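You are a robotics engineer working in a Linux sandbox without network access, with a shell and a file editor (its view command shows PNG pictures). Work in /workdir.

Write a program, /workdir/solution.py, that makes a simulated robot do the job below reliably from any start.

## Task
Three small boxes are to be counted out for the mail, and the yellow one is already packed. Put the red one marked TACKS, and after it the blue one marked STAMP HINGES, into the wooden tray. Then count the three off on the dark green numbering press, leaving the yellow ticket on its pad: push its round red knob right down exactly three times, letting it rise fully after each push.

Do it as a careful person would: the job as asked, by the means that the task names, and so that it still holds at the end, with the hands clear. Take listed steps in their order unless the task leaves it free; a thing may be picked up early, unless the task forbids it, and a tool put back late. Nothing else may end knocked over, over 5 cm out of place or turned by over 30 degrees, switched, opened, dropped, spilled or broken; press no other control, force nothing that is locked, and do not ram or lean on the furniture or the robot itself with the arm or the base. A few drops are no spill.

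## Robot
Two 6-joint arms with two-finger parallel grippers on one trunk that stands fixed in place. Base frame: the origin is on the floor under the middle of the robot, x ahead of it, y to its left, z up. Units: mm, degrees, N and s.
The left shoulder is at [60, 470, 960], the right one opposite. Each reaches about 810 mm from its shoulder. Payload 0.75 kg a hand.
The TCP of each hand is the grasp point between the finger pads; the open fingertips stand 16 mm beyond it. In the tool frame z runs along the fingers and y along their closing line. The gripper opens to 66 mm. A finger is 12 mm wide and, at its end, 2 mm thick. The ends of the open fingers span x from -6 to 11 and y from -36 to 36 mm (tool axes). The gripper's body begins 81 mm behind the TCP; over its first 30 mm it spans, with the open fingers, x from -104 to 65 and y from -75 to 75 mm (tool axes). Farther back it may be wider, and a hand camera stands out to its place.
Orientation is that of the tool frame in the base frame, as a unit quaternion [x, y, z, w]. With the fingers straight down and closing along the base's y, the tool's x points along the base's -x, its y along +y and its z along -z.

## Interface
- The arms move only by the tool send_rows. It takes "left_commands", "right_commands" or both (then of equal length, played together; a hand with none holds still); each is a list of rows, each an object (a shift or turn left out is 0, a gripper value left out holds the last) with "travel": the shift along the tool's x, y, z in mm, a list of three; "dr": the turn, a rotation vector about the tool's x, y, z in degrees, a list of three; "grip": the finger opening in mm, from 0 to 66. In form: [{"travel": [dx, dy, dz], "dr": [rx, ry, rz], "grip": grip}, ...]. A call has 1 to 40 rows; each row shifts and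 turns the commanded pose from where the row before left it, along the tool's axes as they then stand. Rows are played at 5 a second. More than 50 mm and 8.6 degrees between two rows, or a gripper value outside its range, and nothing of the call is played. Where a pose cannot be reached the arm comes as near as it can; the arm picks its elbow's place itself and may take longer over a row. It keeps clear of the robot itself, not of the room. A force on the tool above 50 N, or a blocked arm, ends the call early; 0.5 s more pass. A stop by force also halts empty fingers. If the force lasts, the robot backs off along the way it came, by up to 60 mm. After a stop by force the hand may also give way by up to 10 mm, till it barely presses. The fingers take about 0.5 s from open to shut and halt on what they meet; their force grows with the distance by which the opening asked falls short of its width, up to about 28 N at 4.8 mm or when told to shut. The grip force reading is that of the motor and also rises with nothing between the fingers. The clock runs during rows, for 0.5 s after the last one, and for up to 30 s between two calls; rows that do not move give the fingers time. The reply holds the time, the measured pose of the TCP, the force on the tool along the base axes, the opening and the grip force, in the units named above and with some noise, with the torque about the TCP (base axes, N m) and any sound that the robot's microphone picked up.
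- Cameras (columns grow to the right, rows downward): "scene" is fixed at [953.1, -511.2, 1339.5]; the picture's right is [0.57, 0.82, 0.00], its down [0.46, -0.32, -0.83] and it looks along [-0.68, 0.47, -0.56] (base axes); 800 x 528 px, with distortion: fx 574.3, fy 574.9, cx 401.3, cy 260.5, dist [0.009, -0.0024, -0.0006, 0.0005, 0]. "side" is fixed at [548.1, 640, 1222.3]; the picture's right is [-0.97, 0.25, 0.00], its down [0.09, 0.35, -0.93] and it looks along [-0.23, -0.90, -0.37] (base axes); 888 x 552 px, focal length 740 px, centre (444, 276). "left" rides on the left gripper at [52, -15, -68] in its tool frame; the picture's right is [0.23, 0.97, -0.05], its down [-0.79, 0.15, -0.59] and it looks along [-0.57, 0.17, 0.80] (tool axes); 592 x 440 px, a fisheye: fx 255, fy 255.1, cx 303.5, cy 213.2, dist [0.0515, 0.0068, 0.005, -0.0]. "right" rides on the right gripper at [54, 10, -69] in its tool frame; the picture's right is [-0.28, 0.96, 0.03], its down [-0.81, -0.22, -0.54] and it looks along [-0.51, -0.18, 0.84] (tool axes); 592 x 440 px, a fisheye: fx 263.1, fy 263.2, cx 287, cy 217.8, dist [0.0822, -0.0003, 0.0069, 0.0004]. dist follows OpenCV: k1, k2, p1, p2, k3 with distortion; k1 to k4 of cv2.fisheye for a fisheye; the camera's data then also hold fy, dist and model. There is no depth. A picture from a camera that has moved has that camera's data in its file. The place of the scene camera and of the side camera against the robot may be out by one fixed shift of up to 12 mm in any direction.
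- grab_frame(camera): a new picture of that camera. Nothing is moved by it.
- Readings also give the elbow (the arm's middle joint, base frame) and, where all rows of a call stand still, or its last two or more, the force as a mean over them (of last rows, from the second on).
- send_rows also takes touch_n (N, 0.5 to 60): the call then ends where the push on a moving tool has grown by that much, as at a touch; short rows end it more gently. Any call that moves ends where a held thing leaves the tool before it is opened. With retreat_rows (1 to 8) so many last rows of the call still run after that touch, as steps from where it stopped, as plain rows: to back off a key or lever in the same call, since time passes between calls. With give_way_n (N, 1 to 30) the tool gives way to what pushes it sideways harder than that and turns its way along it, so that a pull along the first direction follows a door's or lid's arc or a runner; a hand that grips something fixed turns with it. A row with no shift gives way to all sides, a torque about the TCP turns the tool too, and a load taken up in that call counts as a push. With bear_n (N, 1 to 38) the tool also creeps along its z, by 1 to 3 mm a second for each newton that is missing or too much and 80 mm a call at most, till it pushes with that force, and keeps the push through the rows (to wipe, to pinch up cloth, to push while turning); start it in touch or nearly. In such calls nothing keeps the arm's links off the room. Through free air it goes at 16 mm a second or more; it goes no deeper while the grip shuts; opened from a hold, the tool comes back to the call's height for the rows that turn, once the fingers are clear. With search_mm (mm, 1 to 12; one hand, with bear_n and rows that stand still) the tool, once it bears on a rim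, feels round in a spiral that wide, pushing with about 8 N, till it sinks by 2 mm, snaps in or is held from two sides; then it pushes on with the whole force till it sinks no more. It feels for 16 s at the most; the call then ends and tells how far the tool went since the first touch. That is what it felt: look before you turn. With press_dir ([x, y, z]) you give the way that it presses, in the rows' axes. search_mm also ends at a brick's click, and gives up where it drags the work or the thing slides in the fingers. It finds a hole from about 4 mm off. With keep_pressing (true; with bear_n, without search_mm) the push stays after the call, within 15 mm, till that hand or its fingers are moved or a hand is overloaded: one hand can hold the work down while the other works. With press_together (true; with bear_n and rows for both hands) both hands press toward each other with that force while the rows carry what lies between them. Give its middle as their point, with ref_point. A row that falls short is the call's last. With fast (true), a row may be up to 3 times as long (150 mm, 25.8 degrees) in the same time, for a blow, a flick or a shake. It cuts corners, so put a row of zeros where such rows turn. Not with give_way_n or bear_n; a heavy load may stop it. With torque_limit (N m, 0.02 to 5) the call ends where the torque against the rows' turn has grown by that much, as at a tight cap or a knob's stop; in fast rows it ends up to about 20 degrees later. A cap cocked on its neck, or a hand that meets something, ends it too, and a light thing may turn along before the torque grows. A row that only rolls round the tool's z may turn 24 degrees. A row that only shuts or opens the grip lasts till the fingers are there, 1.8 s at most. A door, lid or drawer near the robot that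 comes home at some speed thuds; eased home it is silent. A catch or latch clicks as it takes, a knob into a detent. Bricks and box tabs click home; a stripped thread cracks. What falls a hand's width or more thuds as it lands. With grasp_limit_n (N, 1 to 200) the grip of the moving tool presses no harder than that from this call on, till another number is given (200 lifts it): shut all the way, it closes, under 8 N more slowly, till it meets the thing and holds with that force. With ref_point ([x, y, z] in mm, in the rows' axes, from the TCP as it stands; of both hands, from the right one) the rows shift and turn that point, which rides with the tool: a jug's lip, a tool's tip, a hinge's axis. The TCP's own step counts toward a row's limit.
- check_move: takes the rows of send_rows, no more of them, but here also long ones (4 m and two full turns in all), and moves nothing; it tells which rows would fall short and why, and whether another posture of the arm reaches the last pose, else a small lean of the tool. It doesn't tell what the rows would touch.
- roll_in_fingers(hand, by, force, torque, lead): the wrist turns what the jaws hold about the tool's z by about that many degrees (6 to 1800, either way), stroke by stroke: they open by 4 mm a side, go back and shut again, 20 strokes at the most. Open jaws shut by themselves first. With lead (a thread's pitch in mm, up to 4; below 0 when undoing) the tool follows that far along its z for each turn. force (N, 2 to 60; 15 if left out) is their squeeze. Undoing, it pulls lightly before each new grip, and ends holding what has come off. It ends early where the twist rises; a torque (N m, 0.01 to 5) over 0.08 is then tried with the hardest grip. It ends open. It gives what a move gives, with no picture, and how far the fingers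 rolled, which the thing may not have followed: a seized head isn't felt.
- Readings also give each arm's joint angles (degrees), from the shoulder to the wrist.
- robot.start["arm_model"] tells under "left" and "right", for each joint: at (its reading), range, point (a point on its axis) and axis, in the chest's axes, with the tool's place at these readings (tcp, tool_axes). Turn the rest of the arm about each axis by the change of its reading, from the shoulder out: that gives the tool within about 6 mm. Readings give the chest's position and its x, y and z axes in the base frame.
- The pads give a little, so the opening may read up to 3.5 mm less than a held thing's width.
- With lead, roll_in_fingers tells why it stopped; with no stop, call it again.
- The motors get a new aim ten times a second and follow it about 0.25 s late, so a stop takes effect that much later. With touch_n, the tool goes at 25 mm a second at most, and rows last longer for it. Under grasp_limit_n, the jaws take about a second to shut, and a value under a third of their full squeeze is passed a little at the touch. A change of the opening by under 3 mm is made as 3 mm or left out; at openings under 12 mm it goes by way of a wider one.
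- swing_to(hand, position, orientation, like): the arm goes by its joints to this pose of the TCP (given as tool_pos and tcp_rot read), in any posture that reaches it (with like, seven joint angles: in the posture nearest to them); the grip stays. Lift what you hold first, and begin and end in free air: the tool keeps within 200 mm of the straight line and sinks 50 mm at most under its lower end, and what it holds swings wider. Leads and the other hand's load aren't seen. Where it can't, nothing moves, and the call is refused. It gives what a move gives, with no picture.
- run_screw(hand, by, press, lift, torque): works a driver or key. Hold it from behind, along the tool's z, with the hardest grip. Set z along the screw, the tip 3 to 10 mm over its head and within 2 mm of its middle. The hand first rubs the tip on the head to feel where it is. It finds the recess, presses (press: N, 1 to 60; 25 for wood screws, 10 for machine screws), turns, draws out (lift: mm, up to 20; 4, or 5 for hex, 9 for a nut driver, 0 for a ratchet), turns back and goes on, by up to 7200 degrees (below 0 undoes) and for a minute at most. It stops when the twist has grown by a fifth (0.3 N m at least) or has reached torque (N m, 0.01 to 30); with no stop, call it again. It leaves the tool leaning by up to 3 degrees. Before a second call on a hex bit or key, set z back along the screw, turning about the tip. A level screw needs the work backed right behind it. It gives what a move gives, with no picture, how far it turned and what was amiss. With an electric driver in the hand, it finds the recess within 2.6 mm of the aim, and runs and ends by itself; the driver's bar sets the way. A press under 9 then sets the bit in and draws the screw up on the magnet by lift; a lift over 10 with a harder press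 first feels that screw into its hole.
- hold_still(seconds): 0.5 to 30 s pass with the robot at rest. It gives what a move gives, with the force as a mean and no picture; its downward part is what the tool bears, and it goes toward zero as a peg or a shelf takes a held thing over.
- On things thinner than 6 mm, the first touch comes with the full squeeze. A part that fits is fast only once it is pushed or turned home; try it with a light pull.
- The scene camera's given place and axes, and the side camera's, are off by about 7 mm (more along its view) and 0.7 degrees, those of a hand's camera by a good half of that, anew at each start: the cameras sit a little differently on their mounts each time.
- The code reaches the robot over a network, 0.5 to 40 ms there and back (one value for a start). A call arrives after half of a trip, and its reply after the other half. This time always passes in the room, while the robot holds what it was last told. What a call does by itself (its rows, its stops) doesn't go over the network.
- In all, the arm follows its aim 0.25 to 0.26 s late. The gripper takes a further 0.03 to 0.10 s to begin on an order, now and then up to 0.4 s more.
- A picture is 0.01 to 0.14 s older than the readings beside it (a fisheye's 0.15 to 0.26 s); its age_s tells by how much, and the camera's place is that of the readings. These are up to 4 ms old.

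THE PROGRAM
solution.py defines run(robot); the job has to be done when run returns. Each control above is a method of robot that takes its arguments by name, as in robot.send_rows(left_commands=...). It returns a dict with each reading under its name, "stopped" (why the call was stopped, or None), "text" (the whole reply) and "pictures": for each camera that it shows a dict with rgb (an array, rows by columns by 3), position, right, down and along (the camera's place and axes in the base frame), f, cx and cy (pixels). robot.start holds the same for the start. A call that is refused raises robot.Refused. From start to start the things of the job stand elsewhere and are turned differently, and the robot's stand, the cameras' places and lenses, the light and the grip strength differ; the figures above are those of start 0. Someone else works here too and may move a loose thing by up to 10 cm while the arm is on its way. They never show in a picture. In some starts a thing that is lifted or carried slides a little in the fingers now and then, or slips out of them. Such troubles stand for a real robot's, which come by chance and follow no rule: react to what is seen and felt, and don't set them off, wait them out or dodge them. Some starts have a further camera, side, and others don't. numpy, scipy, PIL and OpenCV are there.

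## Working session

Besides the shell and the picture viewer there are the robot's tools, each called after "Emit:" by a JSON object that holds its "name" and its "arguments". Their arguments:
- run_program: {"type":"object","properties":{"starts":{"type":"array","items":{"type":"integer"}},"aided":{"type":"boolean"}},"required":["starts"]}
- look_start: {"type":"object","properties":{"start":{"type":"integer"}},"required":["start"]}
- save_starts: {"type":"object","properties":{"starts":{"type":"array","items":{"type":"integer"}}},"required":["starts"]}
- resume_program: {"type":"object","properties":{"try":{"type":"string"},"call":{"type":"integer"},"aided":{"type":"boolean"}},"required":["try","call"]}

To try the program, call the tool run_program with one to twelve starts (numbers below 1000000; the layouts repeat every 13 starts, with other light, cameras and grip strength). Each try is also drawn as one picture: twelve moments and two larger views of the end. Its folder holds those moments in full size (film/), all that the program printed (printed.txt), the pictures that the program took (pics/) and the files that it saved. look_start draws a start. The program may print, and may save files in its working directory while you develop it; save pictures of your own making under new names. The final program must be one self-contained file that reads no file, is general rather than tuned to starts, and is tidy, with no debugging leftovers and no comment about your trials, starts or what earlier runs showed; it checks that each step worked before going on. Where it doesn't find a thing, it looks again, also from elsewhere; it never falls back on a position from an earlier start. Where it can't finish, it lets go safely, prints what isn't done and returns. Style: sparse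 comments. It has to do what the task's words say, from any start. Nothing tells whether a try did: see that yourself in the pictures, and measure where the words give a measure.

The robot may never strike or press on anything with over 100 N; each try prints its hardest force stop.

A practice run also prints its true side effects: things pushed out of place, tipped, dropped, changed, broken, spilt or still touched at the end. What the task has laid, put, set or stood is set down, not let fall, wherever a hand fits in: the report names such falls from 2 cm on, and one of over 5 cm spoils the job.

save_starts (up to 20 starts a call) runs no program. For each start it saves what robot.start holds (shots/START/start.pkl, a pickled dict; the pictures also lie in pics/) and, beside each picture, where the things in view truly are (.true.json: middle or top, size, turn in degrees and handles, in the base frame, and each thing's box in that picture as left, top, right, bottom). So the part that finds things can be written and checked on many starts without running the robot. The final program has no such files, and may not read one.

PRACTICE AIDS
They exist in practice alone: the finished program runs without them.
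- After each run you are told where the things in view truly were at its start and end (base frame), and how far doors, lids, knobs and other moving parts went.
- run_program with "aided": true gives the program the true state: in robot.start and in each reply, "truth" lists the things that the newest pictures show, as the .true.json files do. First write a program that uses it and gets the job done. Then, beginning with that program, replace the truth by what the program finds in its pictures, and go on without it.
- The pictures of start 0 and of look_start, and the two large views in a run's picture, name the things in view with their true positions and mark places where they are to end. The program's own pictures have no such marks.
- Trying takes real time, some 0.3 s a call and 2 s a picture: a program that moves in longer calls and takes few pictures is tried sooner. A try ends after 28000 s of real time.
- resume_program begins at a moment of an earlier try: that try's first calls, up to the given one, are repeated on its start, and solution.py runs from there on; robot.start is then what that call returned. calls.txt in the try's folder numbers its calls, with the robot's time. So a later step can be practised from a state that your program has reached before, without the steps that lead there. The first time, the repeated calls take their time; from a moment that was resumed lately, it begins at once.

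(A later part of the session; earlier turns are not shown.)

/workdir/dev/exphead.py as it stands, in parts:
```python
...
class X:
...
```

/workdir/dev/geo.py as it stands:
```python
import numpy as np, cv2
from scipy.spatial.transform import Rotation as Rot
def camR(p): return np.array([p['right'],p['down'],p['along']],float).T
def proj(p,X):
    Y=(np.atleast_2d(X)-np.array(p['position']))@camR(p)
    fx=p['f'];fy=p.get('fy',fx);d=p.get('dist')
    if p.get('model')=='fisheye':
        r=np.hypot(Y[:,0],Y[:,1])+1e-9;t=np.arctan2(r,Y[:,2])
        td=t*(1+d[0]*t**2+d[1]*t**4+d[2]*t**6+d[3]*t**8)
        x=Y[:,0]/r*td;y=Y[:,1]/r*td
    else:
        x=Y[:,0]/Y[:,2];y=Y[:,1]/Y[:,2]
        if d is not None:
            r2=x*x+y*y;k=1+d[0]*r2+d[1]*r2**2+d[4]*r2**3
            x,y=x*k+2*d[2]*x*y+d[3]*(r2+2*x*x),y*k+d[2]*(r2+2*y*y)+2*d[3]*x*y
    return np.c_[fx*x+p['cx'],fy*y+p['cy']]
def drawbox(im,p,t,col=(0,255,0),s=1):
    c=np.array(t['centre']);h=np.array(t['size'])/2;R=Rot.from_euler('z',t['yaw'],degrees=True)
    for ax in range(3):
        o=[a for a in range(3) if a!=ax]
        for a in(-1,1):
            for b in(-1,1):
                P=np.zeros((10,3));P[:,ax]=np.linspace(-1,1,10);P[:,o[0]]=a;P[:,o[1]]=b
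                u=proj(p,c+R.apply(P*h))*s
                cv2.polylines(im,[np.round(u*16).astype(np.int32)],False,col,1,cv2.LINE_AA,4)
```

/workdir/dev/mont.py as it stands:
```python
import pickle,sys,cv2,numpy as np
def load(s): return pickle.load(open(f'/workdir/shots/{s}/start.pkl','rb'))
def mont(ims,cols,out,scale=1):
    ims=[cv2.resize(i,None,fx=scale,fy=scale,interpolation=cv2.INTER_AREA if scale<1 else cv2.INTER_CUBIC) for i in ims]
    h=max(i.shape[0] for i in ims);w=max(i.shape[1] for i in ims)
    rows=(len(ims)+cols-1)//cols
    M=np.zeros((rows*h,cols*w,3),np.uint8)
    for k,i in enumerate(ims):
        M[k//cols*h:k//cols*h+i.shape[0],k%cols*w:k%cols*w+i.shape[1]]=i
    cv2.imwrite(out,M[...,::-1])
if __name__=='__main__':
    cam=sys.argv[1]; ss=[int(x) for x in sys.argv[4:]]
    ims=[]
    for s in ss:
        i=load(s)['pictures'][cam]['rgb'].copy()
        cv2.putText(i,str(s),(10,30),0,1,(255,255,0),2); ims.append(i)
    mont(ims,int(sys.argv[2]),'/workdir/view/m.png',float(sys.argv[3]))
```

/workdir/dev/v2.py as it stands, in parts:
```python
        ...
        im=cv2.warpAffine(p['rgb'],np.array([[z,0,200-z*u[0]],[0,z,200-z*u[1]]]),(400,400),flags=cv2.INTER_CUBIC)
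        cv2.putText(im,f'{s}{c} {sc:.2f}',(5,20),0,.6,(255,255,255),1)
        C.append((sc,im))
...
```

View /workdir/view/m.png

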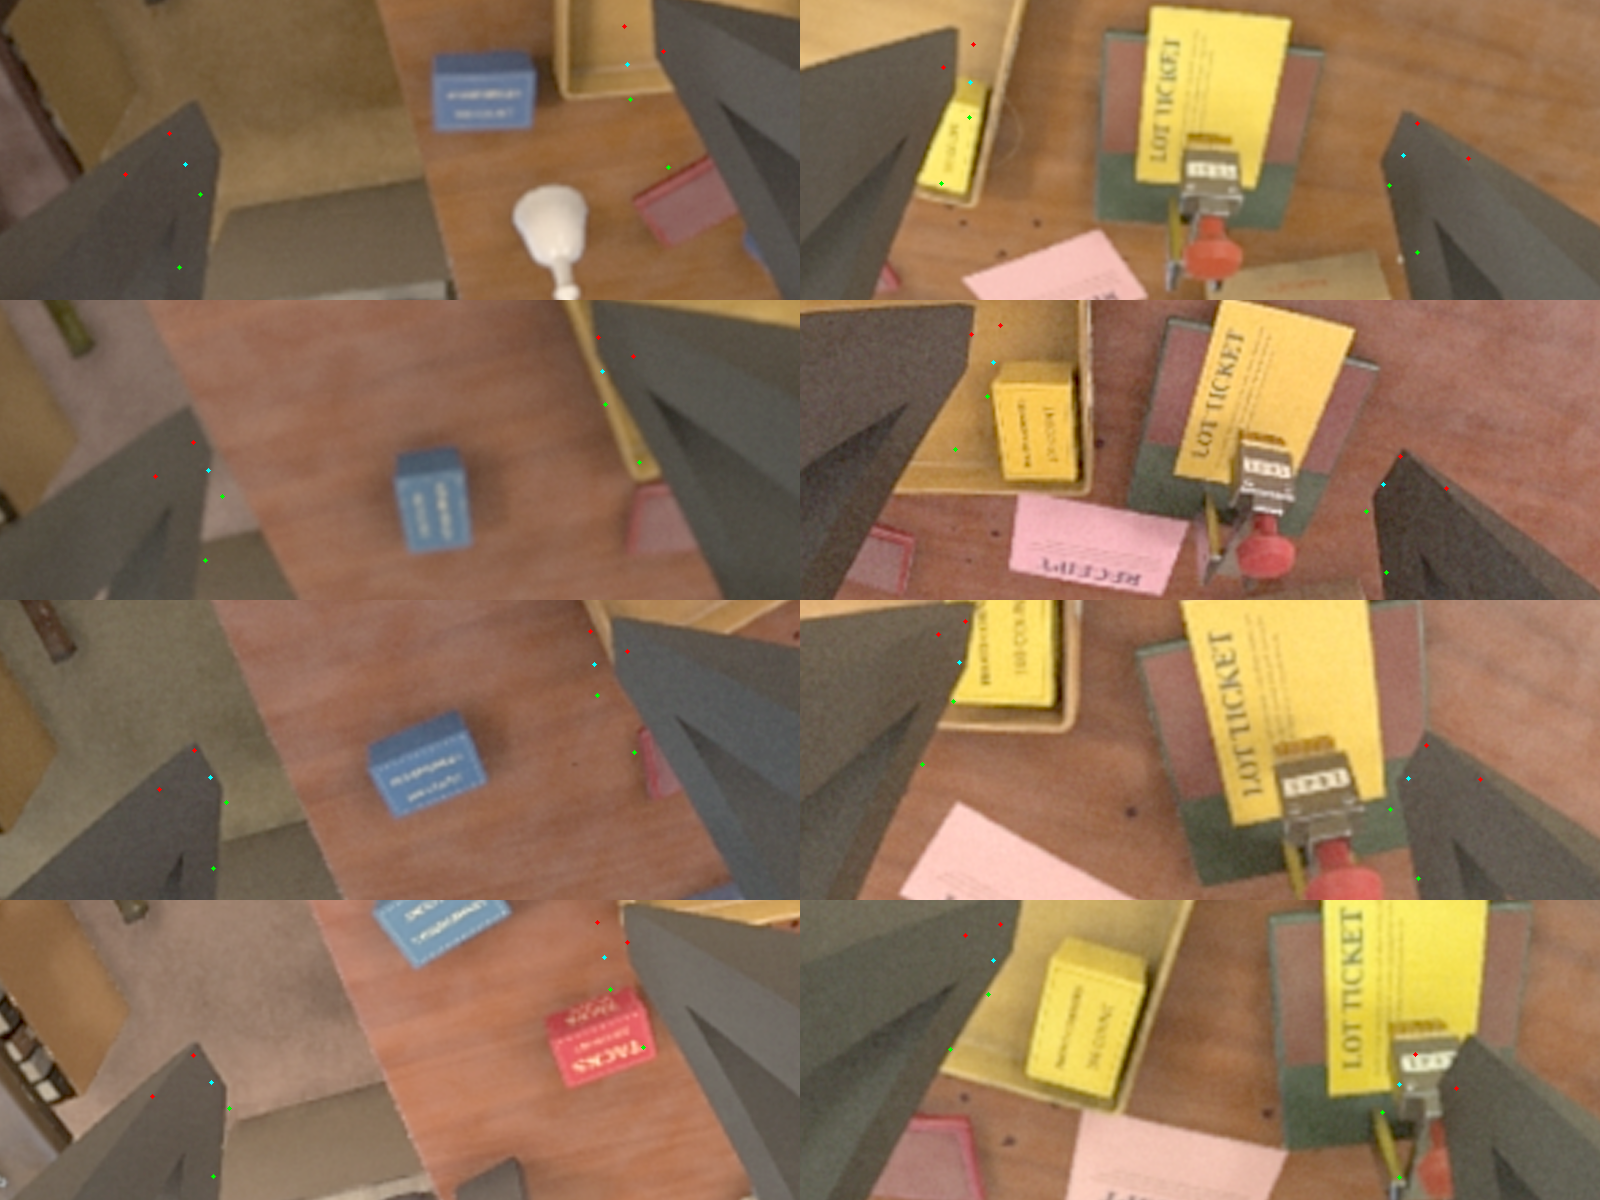

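```bash
cd /workdir; cat > dev/fingerfit.py <<'E'
from geo import *; from mont import mont,load
from scipy.optimize import least_squares
import pickle
np.set_printoptions(precision=2,suppress=True,linewidth=200)
V=[]
for s in range(60):
    d=load(s)
    for h in('right','left'):
        p=dict(d['pictures'][h]);R=Rot.from_quat(d[h+'_tcp_rot']).inv();t=np.array(d[h+'_tool_pos'])
        p['position']=R.apply(p['position']-t)
        for k in('right','down','along'):p[k]=R.apply(p[k])
        p['F']=cv2.GaussianBlur(np.sqrt(p['rgb'][...,0].astype(np.float32)),(0,0),1);V.append(p)
def outline(g):
    xa,ya,xb,yb,xc,xd=g
    A=[xa,33+ya,-8];B=[xb,33+yb,16];B2=[xb,33,16];C=[xc,33,16];D=[xd,33,-12]
    P=[];N=[]
    for a,b,n,k in((A,B,[1,0,.3],12),(B2,C,[0,-1,1],6),(C,D,[-1,-.5,0],12)):
        t=np.linspace(.15,.85,k)[:,None] if k==6 else np.linspace(.06,.94,k)[:,None]
        P.append(np.array(a)*(1-t)+np.array(b)*t);N.append(np.tile(np.array(b)-a,(k,1)))
    P=np.vstack(P);N=np.vstack(N)
    return np.r_[P,P*[1,-1,1]],np.r_[N,-N*[1,-1,1]]
def samp(F,u): return cv2.remap(F,u[...,0].astype(np.float32),u[...,1].astype(np.float32),cv2.INTER_LINEAR)
def pr(p,P,x): return proj(p,Rot.from_rotvec(x[3:],degrees=True).apply(P-x[:3]-p['position'])+p['position'])
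g=np.array([14,12,7,1.5,-2,-9.]);X=np.zeros((len(V),6))
G=np.stack(np.meshgrid(*[np.arange(-10,10.1,1)]*3),-1).reshape(-1,3)
for it in range(5):
    P,T=outline(g);E=[]
    for i,p in enumerate(V):
        u=pr(p,P,X[i]);t=pr(p,P+T*.01,X[i])-u;n=np.c_[-t[:,1],t[:,0]];n/=np.linalg.norm(n,axis=1)[:,None]
        if it in(0,2):
            U=proj(p,(P[None]-G[:,None]).reshape(-1,3)).reshape(len(G),-1,2);w=5 if it==0 else 2.5
            sc=np.clip(samp(p['F'],U+w*n)-samp(p['F'],U-w*n),-1,2).mean(1)-.001*(G**2).sum(1)
            X[i]=np.r_[G[sc.argmax()],0,0,0];u=pr(p,P,X[i])
        r=[10,8,4,3,3][it];ts=np.arange(-r,r+.1,.25)
        U=u[:,None]+ts[None,:,None]*n[:,None];st=samp(p['F'],U+n[:,None])-samp(p['F'],U-n[:,None])
        E.append((u+ts[st.argmax(1)][:,None]*n,n,np.clip(st.max(1),0,1)))
    def res1(i,P,x):
        e,n,w=E[i];r=((pr(V[i],P,x)-e)*n).sum(1)*w/.5
        return np.r_[r/(1+r*r/4)**.25,x[:3]/3,x[3:]/.25]
    for k in range(4):
        H=np.zeros((6,6));b=np.zeros(6);P=outline(g)[0];Ps=[outline(g+np.eye(6)[j]*.01)[0] for j in range(6)];rms=[]
        for i in range(len(V)):
            o=least_squares(lambda x:res1(i,P,x),X[i],max_nfev=6);X[i]=o.x
            Jg=np.array([(res1(i,Q,o.x)-o.fun)/.01 for Q in Ps]).T;Jg-=o.jac@np.linalg.lstsq(o.jac,Jg,rcond=None)[0]
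            H+=Jg.T@Jg;b+=Jg.T@o.fun;rms.append(np.sqrt(np.mean(o.fun[:-6]**2))*.5)
        g-=np.linalg.solve(H,b)
    print(g,np.median(rms),np.max(rms),X.mean(0),X.std(0),abs(X).max(0))
pickle.dump((g,X),open('/workdir/dev/finger.pkl','wb'))
ims=[]
for i in (0,1,4,11):
    im=(255*(V[i]['rgb']/255)**.6).astype(np.uint8)
    for u in pr(V[i],outline(g)[0],X[i]): cv2.circle(im,tuple(np.round(u).astype(int)),1,(0,255,0),-1)
    ims.append(im[100:300])
mont(ims,2,'/workdir/view/m.png')
E
time python3 dev/fingerfit.py
```

```text
[17.42  3.14 11.67 -4.19  0.72 -4.01] 0.6524716511088291 1.1966229798872692 [ 2.07 -0.45 -0.67  0.06 -0.02 -0.06] [3.59 2.76 4.45 0.69 0.2  0.38] [10.39  7.8  12.52  1.25  0.65  1.45]
[16.83  6.16 11.15 -2.61  0.24 -4.57] 0.6323762567177259 1.134678063663583 [ 1.79 -0.44 -0.71  0.02 -0.01  0.01] [3.37 2.69 4.64 0.63 0.17 0.3 ] [ 9.61  7.29 13.09  1.21  0.48  0.93]
[17.2   5.86 11.39 -2.29  0.53 -4.35] 0.40828522459060435 0.7900517920878993 [ 1.93 -0.48 -0.46 -0.01 -0.01  0.04] [3.34 2.67 4.6  0.66 0.17 0.29] [ 9.45  7.16 12.75  1.25  0.51  0.66]
[17.07  6.16 11.21 -1.82  0.45 -4.43] 0.38779313979519403 0.7414233301290584 [ 1.89 -0.48 -0.42 -0.01 -0.01  0.03] [3.35 2.69 4.6  0.64 0.17 0.27] [ 9.36  7.14 13.09  1.18  0.46  0.66]
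[17.09  6.14 11.22 -1.83  0.46 -4.41] 0.3822589344254239 0.8038512399944039 [ 1.89 -0.49 -0.42 -0.01 -0.01  0.04] [3.34 2.69 4.62 0.64 0.17 0.27] [ 9.38  7.25 13.14  1.19  0.44  0.67]
real	0m17.735s
user	0m25.460s
sys	0m1.960s
```

View /workdir/view/m.png

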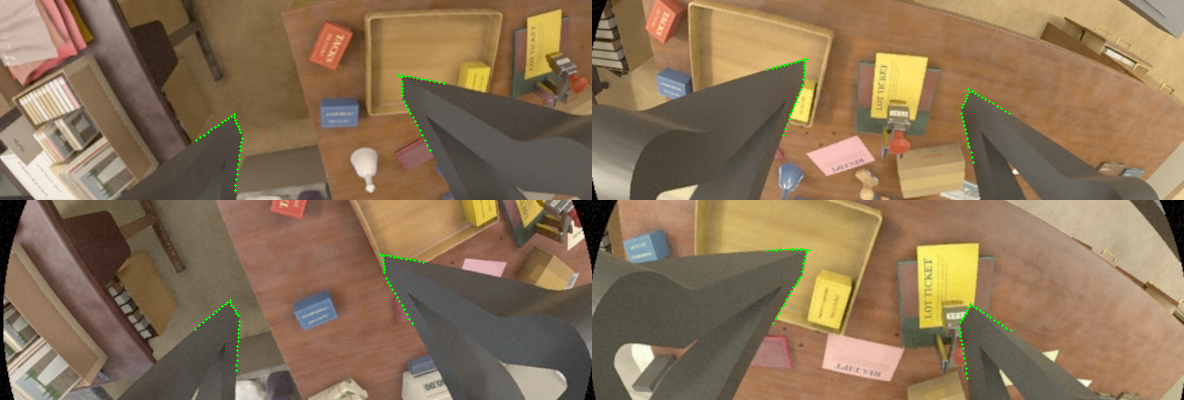

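```bash
cd /workdir; python3 - <<'E'
s=open('dev/fingerfit.py').read()
s=s.replace("xa,ya,xb,yb,xc,xd=g","xa,ya,xb,yb,xc,xd,zb,zc,yd,y0=g")
s=s.replace("A=[xa,33+ya,-8];B=[xb,33+yb,16];B2=[xb,33,16];C=[xc,33,16];D=[xd,33,-12]","A=[xa,33+ya,-8];B=[xb,33+yb,zb];B2=[xb,33+y0,zb];C=[xc,33-y0,zc];D=[xd,33+yd,-12]")
s=s.replace("g=np.array([14,12,7,1.5,-2,-9.])","g=np.array([14,9,8,1,-1,-7.,16,16,0,0]);g0=g.copy();NG=10")
s=s.replace("H=np.zeros((6,6));b=np.zeros(6)","H=np.eye(NG)*.5;b=(g-g0)*.5").replace("np.eye(6)[j]*.01)[0] for j in range(6)","np.eye(NG)[j]*.01)[0] for j in range(NG)")
s=s.replace(".sum(1)*w/.5",".sum(1)*w/1.").replace("r/(1+r*r/4)**.25","r/(1+r*r)**.25").replace("**2))*.5)","**2)))")
s=s.replace("pickle.dump","print(X[0::2].mean(0),X[1::2].mean(0));pickle.dump")
open('dev/fingerfit.py','w').write(s)
E
python3 dev/fingerfit.py
```

```text
[ 13.83  11.3    8.36   2.03  -0.98 -10.25  16.39  15.89   2.17   0.12] 0.5745418282527615 1.2611084558286632 [ 0.55 -0.42 -0.34  0.02 -0.   -0.01] [3.49 2.51 4.48 0.14 0.07 0.18] [10.38  6.65 13.12  0.56  0.2   0.7 ]
[ 13.89  11.35   8.53   1.57  -0.97 -10.73  16.72  16.1    2.48   0.14] 0.5135923934068231 1.2002396636617698 [ 0.53 -0.42 -0.02  0.02 -0.   -0.01] [3.53 2.57 4.61 0.13 0.06 0.18] [10.65  6.82 13.54  0.44  0.17  0.62]
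[ 13.92  11.27   8.55   1.79  -0.92 -10.67  16.44  16.01   2.49   0.12] 0.3139534050986431 0.7862123273710659 [ 0.53 -0.46 -0.01  0.   -0.    0.  ] [3.53 2.52 4.57 0.11 0.06 0.16] [10.57  6.73 12.96  0.37  0.19  0.48]
[ 13.9   11.28   8.54   1.82  -0.96 -10.69  16.39  16.01   2.47   0.1 ] 0.28765223653783484 0.6827150638226236 [ 0.51 -0.45 -0.02  0.   -0.    0.  ] [3.53 2.52 4.59 0.11 0.06 0.15] [10.63  6.79 13.33  0.39  0.16  0.49]
[ 13.89  11.29   8.54   1.77  -0.96 -10.7   16.42  15.98   2.48   0.11] 0.2857725339754099 0.6585470937424162 [ 0.51 -0.45 -0.02  0.   -0.    0.  ] [3.53 2.52 4.59 0.11 0.06 0.15] [10.62  6.77 13.37  0.38  0.16  0.48]
[-0.76 -0.77 -0.95  0.    0.02 -0.02] [ 1.77 -0.14  0.92 -0.   -0.03  0.02]
```

```bash
cd /workdir; mkdir -p src; cat > src/a_vision.py <<'E'
"""Packs the red and the blue box into the tray, then works the numbering press three times."""
import itertools
from dataclasses import dataclass, replace

import cv2
import numpy as np
from numpy.lib.stride_tricks import sliding_window_view
from scipy.spatial.transform import Rotation

UP = np.array([0.0, 0.0, 1.0])
USUAL_DESK = 730.0  # only seeds the search; heights are measured
WORK_AREA = (np.array([200.0, -620.0]), np.array([800.0, 560.0]))
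OPEN = 66.0
FINGERTIP = np.array([3.0, 0.0, 16.0])
TRAY_FLOOR = 4.0
TRAY_WALL = 6.0
TICKET_HEIGHT = 14.0
KNOB_HEIGHT = 136.0
KNOB_BEHIND_TICKET = 41.0
LEVER = np.array([54.0, 61.0])  # the raised knob, ahead of and above its pivot
LEVER_ANGLE = 18.0


def unit(v):
    return v / (np.linalg.norm(v, axis=-1, keepdims=True) + 1e-12)


def turn(axis, degrees):
    return Rotation.from_euler(axis, degrees, degrees=True).as_matrix()


def wrap(degrees, period=360.0):
    return (degrees + period / 2) % period - period / 2


def bearing(v):
    return float(np.degrees(np.arctan2(v[1], v[0])))


def flat(v):
    return float(np.hypot(v[0], v[1]))


# ---------------------------------------------------------------- shapes

@dataclass(frozen=True, eq=False)
class Kind:
    """A convex shape and the mix of log colour channels in which it stands out."""
    points: np.ndarray
    mix: tuple
    contrast: float
    cell: float

    @property
    def size(self):
        return np.ptp(self.points, axis=0)


@dataclass
class Thing:
    kind: Kind
    pos: np.ndarray
    yaw: float
    score: float = 0.0
    shown: float = 1.0
    tilt: np.ndarray = None
    view: object = None

    @property
    def top(self):
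        return self.pos + UP * self.kind.points[:, 2].max()

    def to_base(self, local):
        return np.asarray(local, float) @ turn("z", self.yaw).T + self.pos

    def to_local(self, points):
        return (points - self.pos) @ turn("z", self.yaw)


def cuboid(length, width, height):
    return np.array(list(itertools.product((-length / 2, length / 2), (-width / 2, width / 2), (0.0, height))))


def knob_head():
    a = np.linspace(0, 2 * np.pi, 24, endpoint=False)
    rings = [np.c_[r * np.cos(a), r * np.sin(a), np.full(24, z)]
             for r, z in ((1.0, 0.0), (16.0, -3.0), (18.5, -13.0), (10.0, -19.0))]
    return np.vstack(rings) @ turn("y", LEVER_ANGLE).T


def box_kinds(mix, contrast):
    return [Kind(cuboid(*size), mix, contrast, 2.5) for size in ((75, 50, 35), (75, 35, 50), (50, 35, 75))]


BOXES = {"red": box_kinds((1, -1, 0), 0.25), "blue": box_kinds((-1, 0, 1), 0.8)}
YELLOW_BOX = Kind(cuboid(75, 50, 0), (0.3, 1.4, -1), 0.5, 2.5)
TRAY = Kind(cuboid(200, 260, 35), (-1, 2, -1), 0.3, 5.0)
TICKET = Kind(cuboid(140, 90, 0), (0.3, 1.4, -1), 1.0, 4.0)
KNOB = Kind(knob_head(), (1.2, -1, 0), 0.4, 2.0)


# ---------------------------------------------------------------- cameras

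class View:
    """A picture with its camera; `pivot` is the point about which its pose may be tilted."""

    def __init__(self, picture):
        self.rgb = cv2.GaussianBlur(np.asarray(picture["rgb"], np.float32), (0, 0), 0.8)
        self.pos = np.array(picture["position"], float)
        self.axes = np.array([picture["right"], picture["down"], picture["along"]], float).T
        self.focal = np.array([picture["f"], picture.get("fy", picture["f"])])
        self.centre = np.array([picture["cx"], picture["cy"]])
        self.dist = np.r_[picture.get("dist", []), np.zeros(5)]
        self.fisheye = picture.get("model") == "fisheye"
        self.pivot = self.pos
        self.tilt_doubt = 0.1
        self.blockers = []
        self.maps = {}

    def project(self, points):
        x, y, z = np.moveaxis((points - self.pos) @ self.axes, -1, 0)
        k = self.dist
        if self.fisheye:
            r = np.hypot(x, y) + 1e-9
            a = np.arctan2(r, z)
            gain = a * np.polyval([k[3], k[2], k[1], k[0], 1], np.minimum(a * a, 2.0)) / r
            x, y = x * gain, y * gain
        else:
            x, y = x / np.maximum(z, 1), y / np.maximum(z, 1)
            r2 = np.minimum(x * x + y * y, 2.0)
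            gain = np.polyval([k[4], k[1], k[0], 1], r2)
            x, y = (x * gain + 2 * k[2] * x * y + k[3] * (r2 + 2 * x * x),
                    y * gain + 2 * k[3] * x * y + k[2] * (r2 + 2 * y * y))
        return np.stack([x, y], -1) * self.focal + self.centre

    def shows(self, points):
        uv, rays = self.project(points), unit(points - self.pos)
        good = np.all((uv > 1) & (uv < np.array(self.rgb.shape[1::-1]) - 2), -1)
        good &= rays @ self.axes[:, 2] > 0.5
        for planes in self.blockers:
            good &= ~np.all(rays @ planes.T < 0.015, -1)
        return good

    def silhouette(self, points):
        """Indices of the points on the outline, clockwise in the picture."""
        along = unit(points.mean(0) - self.pos)
        right = unit(np.cross(self.axes[:, 1], along))
        local = (points - self.pos) @ np.array([right, np.cross(along, right), along]).T
        seen = 1000 * local[:, :2] / np.maximum(local[:, 2:], 1)
        return cv2.convexHull(seen.astype(np.float32), returnPoints=False).ravel()

    def hide_behind(self, points):
        rays = points[self.silhouette(points)] - self.pos
        self.blockers.append(unit(np.cross(np.roll(rays, -1, 0), rays)))

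    def colour_map(self, mix, near):
        """The colour mix, with lettering up to 4 mm wide closed over."""
        size = 1 + 2 * int(min(2.0 * self.scale(near) + 0.5, 7))
        if (mix, size) not in self.maps:
            raw = np.log(self.rgb + 8) @ np.array(mix, np.float32)
            disc = cv2.getStructuringElement(cv2.MORPH_ELLIPSE, (size, size))
            self.maps[mix, size] = cv2.morphologyEx(raw, cv2.MORPH_CLOSE, disc)
        return self.maps[mix, size]

    def scale(self, point):
        return self.focal[0] / np.linalg.norm(point - self.pos)

    def tilted(self, points, tilt):
        rot = Rotation.from_rotvec([*tilt, 0.0], degrees=True).as_matrix()
        return (points - self.pivot) @ rot.T + self.pivot


def sample(image, uv):
    uv = uv.astype(np.float32)
    grid = uv.reshape(-1, uv.shape[-2], 2)
    values = cv2.remap(image, grid[..., 0], grid[..., 1], cv2.INTER_LINEAR, borderMode=cv2.BORDER_REPLICATE)
    return values.reshape(uv.shape[:-1] + image.shape[2:])


def outward(here, ahead):
    along = unit(ahead - here)
    return np.c_[along[:, 1], -along[:, 0]]


def outline(view, local, placed, count):
    """Points spread over a shape's silhouette, and the same points a little farther along it."""
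    corners = local[view.silhouette(placed)]
    rays = unit(placed[view.silhouette(placed)] - view.pos)
    lengths = np.linalg.norm(np.roll(rays, -1, 0) - rays, axis=1) + 1e-9
    marks = (np.arange(count) + 0.5) / count * lengths.sum()
    edge = np.searchsorted(np.cumsum(lengths), marks)
    part = (marks - np.cumsum(lengths)[edge]) / lengths[edge] + 1
    spans = (np.roll(corners, -1, 0) - corners)[edge]
    points = corners[edge] + spans * part[:, None]
    return points, points + 0.1 * unit(spans)


def find_edges(image, uv, normals, reach, width=1.5):
    """Offset and height of the best falling step along each normal."""
    steps = np.arange(-reach, reach + 0.01, 0.25)
    line = uv[:, None] + steps[:, None] * normals[:, None]
    across = normals[:, None]
    fall = sample(image, line - width * across) - sample(image, line + width * across)
    best = (fall * (1 - 0.4 * (steps / reach) ** 2)).argmax(1)
    return steps[best], fall[np.arange(len(uv)), best]


def fit_edges(draw, x, prior, doubt, found, normals, weights, noise):
    """Robust least squares of draw(x) against edge points, with a Gaussian prior on x."""
    for _ in range(3):
        uv = draw(x)
        miss = ((uv - found) * normals).sum(1)
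        slope = np.array([((draw(x + d) - uv) * normals).sum(1) / 0.01 for d in 0.01 * np.eye(len(x))])
        w = weights / (noise ** 2 + miss ** 2)
        x = x - np.linalg.solve(slope * w @ slope.T + np.diag(doubt ** -2.0),
                                slope @ (w * miss) + (x - prior) / doubt ** 2)
    return x


def finger_edges(width):
    """Points on the two fingers' outlines in the tool frame, and points just ahead of them."""
    edges = (((13.4, 11.3, -8), (8, 1.8, 16.3), 12), ((8, 0, 16.3), (-1.5, 0, 16), 6),
             ((-1.5, 0, 16), (-11.2, 2.5, -12), 12))
    points = np.vstack([np.linspace(a, b, n + 2)[1:-1] for a, b, n in edges]) + [0, width / 2, 0]
    along = np.vstack([np.tile(0.1 * unit(np.subtract(a, b)), (n, 1)) for a, b, n in edges])
    mirror = np.array([1, -1, 1])
    return np.r_[points, points * mirror], np.r_[points + along, (points - along) * mirror]


def finger_hulls(width):
    finger = np.array([(8, 0, 16.3), (8, 2, 16.3), (-1.5, 0, 16), (-33, 0, -81), (-33, 45, -81),
                       (20, 0, -81), (22, 45, -81), (23, 30, -42), (23, 42, -55)]) + [0, width / 2, 0]
    return finger, finger * [1, -1, 1]


def mount_shift(view, shade, tcp, rot, width):
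    """How far a hand's camera truly sits from its given place (tool frame), told by the fingers in it."""
    points, ahead = (p @ rot.T + tcp for p in finger_edges(width))
    normals = outward(view.project(points), view.project(ahead))
    span = np.arange(-18, 18.1, 1.5)
    shifts = np.array(list(itertools.product(span, span[4:-4], span)))
    uv = view.project(points - (shifts @ rot.T)[:, None])
    fall = sample(shade, uv - 3 * normals) - sample(shade, uv + 3 * normals)
    shift = shifts[(np.clip(fall, -1, 2).mean(1) - 0.0005 * (shifts ** 2).sum(1)).argmax()]

    def draw(x):
        return view.project(points - rot @ x)

    for reach in (4, 3, 3):
        uv = draw(shift)
        offset, height = find_edges(shade, uv, normals, reach)
        shift = fit_edges(draw, shift, 0, np.full(3, 5.0), uv + offset[:, None] * normals, normals,
                          np.clip(height, 0, 1), 1.0)
    return shift, np.mean((abs(offset) < 1.2) & (height > 0.4))


# ---------------------------------------------------------------- finding things

def scan(view, kind, centre, cells, yaws):
    """Best coarse poses of a shape within so many grid cells of a point."""
    top = centre + UP * kind.points[:, 2].max()
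    rim = int((np.linalg.norm(kind.size[:2]) / 2 + 2 * kind.size[2]) / kind.cell) + 4
    axis = np.arange(-cells - rim, cells + rim + 1) * kind.cell
    grid = top + np.stack(np.meshgrid(axis, axis, [0.0], indexing="ij"), -1)[:, :, 0]
    visible = view.shows(grid)
    if visible[rim:-rim, rim:-rim].sum() < 10:
        return []
    plan = np.where(visible, sample(view.colour_map(kind.mix, top), view.project(grid)), np.nan)
    windows = sliding_window_view(plan, (2 * cells + 1,) * 2)
    gap = max(1.5 * kind.cell, 1.5 / view.scale(top))
    scores = []
    for yaw in yaws:
        placed = kind.points @ turn("z", yaw).T + centre
        rays = np.array(outline(view, placed, placed, 40)) - view.pos
        here, ahead = (view.pos + rays * ((top[2] - view.pos[2]) / rays[..., 2:]) - top)[..., :2]
        normals = outward(here, ahead)
        inner, outer = (np.clip(np.round((here + side * gap * normals) / kind.cell).astype(int) + rim, 0, 2 * rim)
                        for side in (-1, 1))
        fall = (windows[inner[:, 0], inner[:, 1]] - windows[outer[:, 0], outer[:, 1]]) / kind.contrast
        scores.append(np.nan_to_num(np.tanh(np.maximum(fall, -0.2)), nan=0.3).mean(0))
    best, which = np.max(scores, 0), np.argmax(scores, 0)
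    peaks = np.argwhere((best >= cv2.dilate(best, np.ones((15, 15)))) & (best > 0.42))
    return [Thing(kind, centre + np.r_[(p - cells) * kind.cell, 0], yaws[which[tuple(p)]], best[tuple(p)])
            for p in peaks]


def refine(view, guess, height_doubt):
    """Fits the silhouette to the picture's edges; the score is the share of it that they bear out."""
    kind = guess.kind
    image = view.colour_map(kind.mix, guess.top)
    scale = view.scale(guess.top)
    x = prior = np.r_[guess.pos, guess.yaw, 0.0, 0.0]
    doubt = np.array([50, 50, height_doubt, 30, view.tilt_doubt, view.tilt_doubt])
    if kind is KNOB:
        doubt[3:] = 0.01

    def place(local, v):
        return view.tilted(local @ turn("z", v[3]).T + v[:3], v[4:])

    for reach in (3.0, 2.2, 1.5, 1.0, 1.0):
        points, ahead = outline(view, kind.points, place(kind.points, x), 72)
        uv = view.project(place(points, x))
        normals = outward(uv, view.project(place(ahead, x)))
        pixels = max(reach * kind.cell * scale, 3.0)
        offset, height = find_edges(image, uv, normals, pixels, 2.0)
        visible = view.shows(place(points, x))
        weights = 0.3 * visible * np.clip(height / kind.contrast, 0, 1) ** 2
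        x = fit_edges(lambda v: view.project(place(points, v)), x, prior, doubt,
                      uv + offset[:, None] * normals, normals, weights, max(1.0, pixels / 5))
    slack = 1.0 + 0.25 * kind.cell * scale
    borne = np.clip(height / kind.contrast, 0, 1) / (1 + (offset / slack) ** 4)
    score = (borne[visible].sum() + 0.2 * (~visible).sum()) / (visible.sum() + 0.5 * (~visible).sum())
    return Thing(kind, x[:3], x[3], score, visible.mean(), x[4:], view)


def top_colours(thing, part=0.8):
    """The colours that show on a thing's top face."""
    u, v = np.meshgrid(*[np.linspace(-part / 2, part / 2, 28)] * 2)
    local = np.c_[u.ravel(), v.ravel(), np.zeros(u.size)] * thing.kind.size + (thing.top - thing.pos)
    points = thing.view.tilted(thing.to_base(local), thing.tilt)
    return sample(thing.view.rgb, thing.view.project(points))[thing.view.shows(points)]


def candidates(view, kind, z, near=None, radius=0.0, yaws=None, height_doubt=10.0):
    """Fitted instances of a shape at about this height, near a point or anywhere in the work area."""
    if yaws is None:
        yaws = np.arange(0, 180, 4.0 if kind is TRAY else 7.5)
    low, high = WORK_AREA if near is None else (near[:2] - radius, near[:2] + radius)
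    counts = np.ceil((high - low) / 150).astype(int)
    tile = (high - low) / counts
    cells = int(np.ceil(tile.max() / 2 / kind.cell))
    rough = [t for index in np.ndindex(*counts)
             for t in scan(view, kind, np.r_[low + (np.array(index) + 0.5) * tile, z], cells, yaws)]
    chosen = []
    for thing in sorted(rough, key=lambda t: -t.score):
        if len(chosen) < 6 and all(flat(thing.pos - t.pos) > 6 * kind.cell for t in chosen):
            chosen.append(thing)
    return sorted((refine(view, t, height_doubt) for t in chosen), key=lambda t: -t.score)
E
cat > dev/ev.py <<'E'
import sys,json,pickle,time
sys.path.insert(0,'/workdir/src')
from a_vision import *
from mont import load,mont
from multiprocessing import Pool
cv2.setNumThreads(1)
def truth(s):
    T={}
    for c in('scene','side','left','right'):
        for t in json.load(open(f'/workdir/shots/{s}/pics/000_{c}.true.json'))['things']:
            if 'centre' in t and t['name']!='supply box': T[t['name']]=t
    B=[t for t in json.load(open(f'/workdir/shots/{s}/pics/000_scene.true.json'))['things'] if t['name']=='supply box']
    assert len(B)==3,s
    f=lambda t,i=0:(np.r_[t['centre'][:2],t['foot_top_z'][i]],t['yaw'])
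    return {'red':f(B[0]),'blue':f(B[1]),'yellow':f(B[2],1),'tray':f(T['outgoing mail tray']),'ticket':f(T['lot ticket'],1),'knob':(np.array(T['numbering press knob']['handles'][0]),T['lot ticket']['yaw']+180)}
def mkview(d,c):
    v=View(d['pictures'][c])
    if c in('left','right'):
        R=Rotation.from_quat(d[c+'_tcp_rot']).as_matrix();t=np.array(d[c+'_tool_pos']);w=d[c+'_grip_width']
        sh,q=mount_shift(v,-np.sqrt(v.rgb[...,0]),t,R,w);v.cal=(sh,q)
        v.pos=v.pos+R@sh;v.pivot=t;v.tilt_doubt=3
        for h in finger_hulls(w): v.hide_behind(h@R.T+t)
    return v
def draw(im,t,col,z=1,off=(0,0)):
    v=t.view;P=v.tilted(t.to_base(t.kind.points),t.tilt);p,_=outline(v,P,P,100)
    cv2.polylines(im,[np.round(((v.project(p)-off+.5)*z-.5)*16).astype(np.int32)],True,col,1,cv2.LINE_AA,4)
KS={'red':(BOXES['red'][0],0),'blue':(BOXES['blue'][0],0),'yellow':(YELLOW_BOX,39),'tray':(TRAY,0),'ticket':(TICKET,14),'knob':(KNOB,136)}
def one(s):
    d=load(s);T=truth(s);out=[]
    for c in d['pictures']:
        v=mkview(d,c)
        for n,(k,dz) in KS.items():
            t0=time.time();C=candidates(v,k,730+dz,yaws=[0.] if n=='knob' else None)
            out.append((s,c,n,T[n],float(v.shows(Thing(k,*T[n]).to_base(k.points)).mean()),[(t.pos,t.yaw,t.score,t.shown,t.tilt,top_colours(t,.5 if n=='knob' else .8).astype(np.float16)) for t in C],time.time()-t0,getattr(v,'cal',None)))
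    return out
if __name__=='__main__':
    with Pool(2) as p: R=sum(p.map(one,range(int(sys.argv[1]),int(sys.argv[2]))),[])
    pickle.dump(R,open('/workdir/dev/ev.pkl','wb'))
E
cat > dev/evs.py <<'E'
import pickle,numpy as np
np.set_printoptions(precision=2,suppress=True,linewidth=200)
R=pickle.load(open('/workdir/dev/ev.pkl','rb'))
pc=lambda a,q:np.percentile(a,q) if len(a) else None
for n in('red','blue','yellow','tray','ticket','knob'):
  for c in('scene','side','right','left'):
    rs=[r for r in R if r[1]==c and r[2]==n];tp=[];fp=[];e=[];ez=[];ey=[];vis=0;top=0
    for s,_,_,T,v,C,dt,_ in rs:
        ok=[np.hypot(*(x[0]-T[0])[:2])<(45 if c in('scene','side') else 70) for x in C]
        if v>.7:
            vis+=1;top+=bool(ok and ok[0])
            if any(ok): x=C[ok.index(True)];tp.append(x[2]);e.append(np.hypot(*(x[0]-T[0])[:2]));ez.append(x[0][2]-T[0][2]);ey.append(abs((x[1]-T[1]+90)%180-90))
        fp.append(max([x[2] for x,o in zip(C,ok) if not o]+[0]))
    print(n,c,f'{top}/{vis}','tp',pc(tp,[0,10,50]),'fp',pc(fp,[50,90,100]),'e',pc(np.round(e),[50,90,100]),'z',pc(np.round(ez),[5,50,95]),'yaw',pc(np.round(ey),[50,95]),'%.1fs'%np.mean([r[6] for r in rs]))
E
export OMP_NUM_THREADS=1 OPENBLAS_NUM_THREADS=1; time python3 dev/ev.py 0 20 && python3 dev/evs.py | sed -E 's/ +/ /g'
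```

```text
red scene 0/20 tp None fp [0.19 0.27 0.36] e None z None yaw None 0.6s
red side 0/20 tp None fp [0.23 0.42 0.51] e None z None yaw None 0.5s
red right 0/19 tp None fp [0.17 0.42 0.65] e None z None yaw None 0.5s
red left 0/12 tp None fp [0.19 0.25 0.32] e None z None yaw None 0.5s
blue scene 0/20 tp None fp [0. 0.19 0.32] e None z None yaw None 0.6s
blue side 0/20 tp None fp [0. 0.1 0.31] e None z None yaw None 0.5s
blue right 0/20 tp None fp [0. 0.01 0.19] e None z None yaw None 0.5s
blue left 0/2 tp None fp [0. 0. 0.06] e None z None yaw None 0.5s
yellow scene 0/20 tp [0.17 0.17 0.17] fp [0.37 0.5 0.67] e [38. 38. 38.] z [8. 8. 8.] yaw [7. 7.] 0.6s
yellow side 0/20 tp [0.15 0.16 0.16] fp [0.3 0.43 0.47] e [18.5 22.1 23. ] z [-4.3 2. 8.3] yaw [58. 79.6] 0.5s
yellow right 0/13 tp [0.12 0.12 0.13] fp [0.3 0.55 0.68] e [34. 55.6 61. ] z [5.1 6. 6.9] yaw [ 2. 11.9] 0.5s
yellow left 2/19 tp [0.04 0.06 0.16] fp [0.36 0.52 0.67] e [60. 67.8 69. ] z [-5.8 8. 9. ] yaw [ 6. 17.7] 0.5s
tray scene 2/20 tp [0.63 0.67 0.79] fp [0. 0.33 0.58] e [22.5 23.7 24. ] z [-12. -3. 6.] yaw [1. 1.9] 0.5s
tray side 1/20 tp [0.91 0.91 0.91] fp [0. 0.26 0.28] e [24. 24. 24.] z [-1. -1. -1.] yaw [0. 0.] 0.5s
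tray right 0/17 tp None fp [0.33 0.41 0.5 ] e None z None yaw None 0.5s
tray left 0/19 tp None fp [0.26 0.42 0.5 ] e None z None yaw None 0.5s
ticket scene 0/20 tp None fp [0. 0.31 0.59] e None z None yaw None 0.3s
ticket side 0/11 tp None fp [0. 0.07 0.21] e None z None yaw None 0.3s
ticket right 0/12 tp None fp [0. 0. 0.26] e None z None yaw None 0.3s
ticket left 0/20 tp None fp [0. 0.12 0.14] e None z None yaw None 0.3s
knob scene 0/20 tp None fp [0.14 0.17 0.18] e None z None yaw None 0.1s
knob side 0/20 tp None fp [0.06 0.18 0.27] e None z None yaw None 0.1s
knob right 1/7 tp [0.32 0.32 0.32] fp [0.14 0.27 0.39] e [46. 46. 46.] z [5. 5. 5.] yaw [6. 6.] 0.2s
knob left 5/14 tp [0. 0.01 0.1 ] fp [0.08 0.19 0.26] e [65. 68.4 69. ] z [ 2.3 6. 12.2] yaw [ 6. 31.] 0.2s
real	1m52.744s
user	3m22.958s
sys	0m1.457s
```

```bash
cd /workdir; sed -i 's/        normals = outward(here, ahead)/        normals = -outward(here, ahead)/' src/a_vision.py
export OMP_NUM_THREADS=1 OPENBLAS_NUM_THREADS=1; time python3 dev/ev.py 0 60 && python3 dev/evs.py | sed -E 's/ +/ /g'
```

```text
red scene 59/60 tp [0.51 0.84 0.95] fp [0.57 0.68 0.74] e [12. 25. 43.] z [-11. 0. 11.05] yaw [1. 3.] 0.6s
red side 55/60 tp [0.47 0.62 0.92] fp [0.5 0.67 0.81] e [16.5 27.6 41. ] z [-10.15 -1. 10.45] yaw [1. 5.45] 0.6s
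red right 57/57 tp [0.9 0.96 0.98] fp [0.59 0.66 0.7 ] e [17. 28.4 30. ] z [-1. 6. 15.2] yaw [2. 7.2] 0.5s
red left 41/41 tp [0.74 0.83 0.94] fp [0.57 0.64 0.77] e [17. 29. 35.] z [-7. 1. 10.] yaw [2. 5.] 0.6s
blue scene 59/60 tp [0.64 0.83 0.97] fp [0. 0.48 0.67] e [11. 22.2 42. ] z [-7.4 0. 7.2] yaw [1. 1.] 0.6s
blue side 58/60 tp [0.46 0.71 0.87] fp [0. 0.04 0.7 ] e [16. 31.3 44. ] z [-9.45 1. 8. ] yaw [1. 3.] 0.6s
blue right 60/60 tp [0.87 0.95 0.98] fp [0. 0.57 0.72] e [12.5 23.1 31. ] z [-5. -0. 6.05] yaw [2. 7.] 0.5s
blue left 14/14 tp [0.74 0.8 0.92] fp [0. 0.69 0.75] e [14. 19. 34.] z [-7. -1.5 10. ] yaw [1. 2.35] 0.5s
yellow scene 44/60 tp [0.38 0.55 0.64] fp [0.6 0.69 0.93] e [15. 27.3 40. ] z [-4.05 9. 20. ] yaw [ 1. 90.] 0.6s
yellow side 22/60 tp [0.45 0.51 0.63] fp [0.65 0.8 0.93] e [15. 37.9 44. ] z [-8. 9. 21.9] yaw [ 1. 85.45] 0.5s
yellow right 14/30 tp [0.55 0.59 0.7 ] fp [0.68 0.8 0.9 ] e [42. 64.2 70. ] z [-5.4 8. 16.8] yaw [ 5. 73.8] 0.5s
yellow left 42/55 tp [0.54 0.66 0.77] fp [0.7 0.74 0.75] e [24. 41. 56.] z [-2. 8. 18.] yaw [2. 5.] 0.5s
tray scene 60/60 tp [0.57 0.67 0.9 ] fp [0.48 0.55 0.59] e [14. 22.1 30. ] z [-18.1 -7.5 10.15] yaw [0. 1.] 0.6s
tray side 54/60 tp [0.34 0.53 0.74] fp [0.38 0.53 0.78] e [19. 29.4 42. ] z [-13.2 -1. 9. ] yaw [0. 3.4] 0.6s
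tray right 45/47 tp [0.53 0.68 0.84] fp [0.53 0.6 0.63] e [12. 24.4 40. ] z [-9. 1. 7.7] yaw [1. 6.1] 0.5s
tray left 58/59 tp [0.5 0.68 0.79] fp [0.5 0.62 0.66] e [13. 25. 33.] z [-10. -3. 2.1] yaw [1. 5.] 0.5s
ticket scene 53/56 tp [0.35 0.66 0.83] fp [0. 0.52 0.65] e [12. 20.6 31. ] z [-3.6 8. 16.3] yaw [1. 1.3] 0.3s
ticket side 36/44 tp [0.53 0.6 0.76] fp [0. 0. 0.49] e [11. 20. 26.] z [ 0. 8. 17.] yaw [0. 1.] 0.3s
ticket right 35/35 tp [0.69 0.77 0.85] fp [0. 0.53 0.69] e [21. 29.6 64. ] z [-7. 5. 11.] yaw [2. 7.] 0.3s
ticket left 60/60 tp [0.67 0.8 0.86] fp [0. 0.5 0.54] e [14.5 24. 40. ] z [-4.05 4.5 12.05] yaw [1. 4.] 0.3s
knob scene 60/60 tp [0.45 0.74 0.86] fp [0.48 0.56 0.64] e [13.5 29.1 42. ] z [-11.05 -1. 5. ] yaw [ 6. 54.] 0.2s
knob side 50/60 tp [0.58 0.67 0.81] fp [0.49 0.74 0.87] e [19.5 34.3 41. ] z [-13.1 -1. 7.55] yaw [ 6. 43.65] 0.2s
knob right 14/17 tp [0.63 0.63 0.8 ] fp [0.52 0.62 0.82] e [23.5 35.7 41. ] z [-11.75 5.5 11. ] yaw [ 6. 16.2] 0.2s
knob left 45/45 tp [0.51 0.76 0.84] fp [0.46 0.55 0.62] e [10. 27.6 43. ] z [-14.8 -5. 8.6] yaw [ 6. 31.] 0.2s
real	5m46.471s
user	10m45.533s
sys	0m4.052s
```

```bash
cd /workdir; cat > dev/evc.py <<'E'
from ev import *
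np.set_printoptions(precision=2,suppress=True,linewidth=200)
R=pickle.load(open('/workdir/dev/ev.pkl','rb'))
ims=[]
for n in KS:
    S={True:[],False:[]};W={True:[],False:[]}
    for s,c,m,T,v,C,dt,_ in R:
        if m!=n: continue
        first=True
        for x in C:
            dd=np.hypot(*(x[0]-T[0])[:2]);ok=dd<45 and first and (n=='knob' or abs(wrap(x[1]-T[1],180))<15)
            if ok: first=False
            if len(x[5])<100 or (ok and v<.7) or (not ok and (x[2]<.55 or dd<70)): continue
            col=x[5].astype(float);L=np.log(col+8);md=np.median(L,0)
            f=L@KS[n][0].mix;base=np.median(L[f>=np.median(f)],0)
            let=np.mean((L-base)[:,1 if n=='red' else 0]>.25)
            S[ok].append([md[0]-md[1],md[1]-md[2],md[2]-md[0],md.max(),let,np.subtract(*np.percentile(f,[80,20])),np.subtract(*np.percentile(L.max(1),[50,5]))]);W[ok].append((x[2],s,c,x))
    print(n,'  r/g g/b b/r bright letter spread dark')
    for ok in S:
        for q in((0,3,50,97,100) if ok else (10,50,90)): print('  ',ok,len(S[ok]),q,np.percentile(S[ok],q,axis=0))
    for ok in W:
        for sc,s,c,x in sorted([w for w in W[ok] if w[2]!='side'],key=lambda w:w[0] if ok else -w[0])[:5 if ok else 3]:
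            d=load(s);v=mkview(d,c);t=Thing(KS[n][0],x[0],x[1],tilt=x[4],view=v)
            u=v.project(v.tilted(t.top,t.tilt));z=200/(1.7*t.kind.size.max()*v.scale(t.top));off=u-100/z
            im=cv2.warpAffine(d['pictures'][c]['rgb'],np.array([[z,0,(.5-off[0])*z-.5],[0,z,(.5-off[1])*z-.5]]),(200,200),flags=cv2.INTER_CUBIC)
            draw(im,t,(0,255,0) if ok else (255,0,255),z,off);cv2.putText(im,f'{s}{c} {sc:.2f}',(3,15),0,.5,(255,255,255),1);ims.append(im)
mont(ims,8,'/workdir/view/m.png')
print(np.percentile([r[7][1] for r in R if r[7]],[0,2,5,20,50]))
E
python3 dev/evc.py | sed -E 's/ +/ /g'
```

```text
red r/g g/b b/r bright letter spread dark
 True 215 0 [ 0.45 -0.08 -1.58 4.1 0.05 0.06 0.01]
 True 215 3 [ 0.55 -0.01 -1.47 4.93 0.11 0.13 0.02]
 True 215 50 [ 0.85 0.2 -1.02 5.24 0.29 0.27 0.04]
 True 215 97 [ 1.11 0.48 -0.72 5.54 0.37 0.43 0.17]
 True 215 100 [ 1.21 0.6 -0.57 5.56 0.46 0.69 1.2 ]
 False 171 10 [ 0.41 0.05 -1.47 4.44 0. 0.03 0.02]
 False 171 50 [ 0.61 0.23 -0.88 4.69 0.01 0.08 0.07]
 False 171 90 [ 1.05 0.64 -0.62 5.17 0.24 0.37 0.37]
blue r/g g/b b/r bright letter spread dark
 True 191 0 [-0.39 -0.35 -0.03 4.31 0. 0.07 0.02]
 True 191 3 [-0.3 -0.31 0.08 4.51 0.01 0.09 0.02]
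 True 191 50 [-0.18 -0.2 0.39 4.8 0.21 0.23 0.04]
 True 191 97 [ 0.01 -0.06 0.56 5.16 0.27 0.34 0.09]
 True 191 100 [ 0.07 -0.01 0.62 5.28 0.31 0.39 0.36]
 False 36 10 [-0.03 -0.21 -0.71 4.44 0. 0.04 0.13]
 False 36 50 [ 0.17 0.06 -0.37 5.26 0. 0.12 0.22]
 False 36 90 [0.46 0.34 0.22 5.56 0.42 0.75 0.4 ]
yellow r/g g/b b/r bright letter spread dark
 True 152 0 [ 0.03 0.47 -2.18 4.6 0. 0.03 0.03]
 True 152 3 [ 0.08 0.67 -1.8 5.06 0. 0.04 0.08]
 True 152 50 [ 0.22 1. -1.21 5.41 0. 0.1 0.15]
 True 152 97 [ 0.35 1.5 -0.86 5.57 0. 0.31 0.5 ]
 True 152 100 [ 0.69 1.86 -0.71 5.57 0. 1.63 1.02]
 False 467 10 [ 0.1 0.22 -1.63 4.66 0. 0.06 0.05]
 False 467 50 [ 0.23 0.97 -1.2 5.28 0. 0.17 0.2 ]
 False 467 90 [ 0.35 1.37 -0.39 5.53 0. 0.35 0.66]
tray r/g g/b b/r bright letter spread dark
 True 222 0 [ 0.15 0.2 -1.59 4.7 0. 0.04 0.21]
 True 222 3 [ 0.18 0.31 -1.42 4.82 0. 0.05 0.23]
 True 222 50 [ 0.34 0.65 -1. 5.1 0.07 0.12 0.47]
 True 222 97 [ 0.48 1.01 -0.53 5.41 0.62 0.5 1.01]
 True 222 100 [ 0.52 1.18 -0.42 5.51 0.69 0.69 1.16]
 False 57 10 [ 0.15 0.29 -1.17 3.97 0. 0.05 0.17]
 False 57 50 [ 0.29 0.48 -0.91 4.72 0.14 0.25 0.65]
 False 57 90 [ 0.5 0.83 -0.44 5.11 0.37 0.76 1.02]
ticket r/g g/b b/r bright letter spread dark
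 True 182 0 [ 0. 0.56 -2.07 5. 0. 0.09 0.15]
 True 182 3 [ 0.08 0.69 -1.73 5.08 0. 0.12 0.17]
 True 182 50 [ 0.23 1.04 -1.23 5.35 0. 0.26 0.6 ]
 True 182 97 [ 0.34 1.46 -0.84 5.56 0. 0.73 1.07]
 True 182 100 [ 0.38 1.75 -0.76 5.57 0. 1.59 1.47]
 False 11 10 [ 0.06 0.15 -1.68 4.67 0. 0.15 0.36]
 False 11 50 [ 0.14 0.18 -0.33 4.75 0. 0.47 1.57]
 False 11 90 [ 0.22 1.44 -0.24 5.48 0. 0.67 1.93]
knob r/g g/b b/r bright letter spread dark
 True 167 0 [ 0.24 -0.07 -1.63 4.41 0. 0.04 0.02]
 True 167 3 [ 0.37 0. -1.53 4.71 0. 0.07 0.08]
 True 167 50 [ 0.85 0.22 -1.11 5.01 0. 0.34 0.17]
 True 167 97 [ 1.17 0.54 -0.52 5.29 0.22 0.72 0.54]
 True 167 100 [ 1.28 0.64 -0.37 5.45 0.43 0.82 1.04]
 False 62 10 [ 0.48 -0.01 -1.67 4.81 0. 0.1 0.03]
 False 62 50 [ 0.94 0.19 -1.09 5.25 0. 0.3 0.12]
 False 62 90 [ 1.32 0.44 -0.74 5.43 0.38 0.64 0.43]
[0.73 0.78 0.85 0.95 0.98]
```

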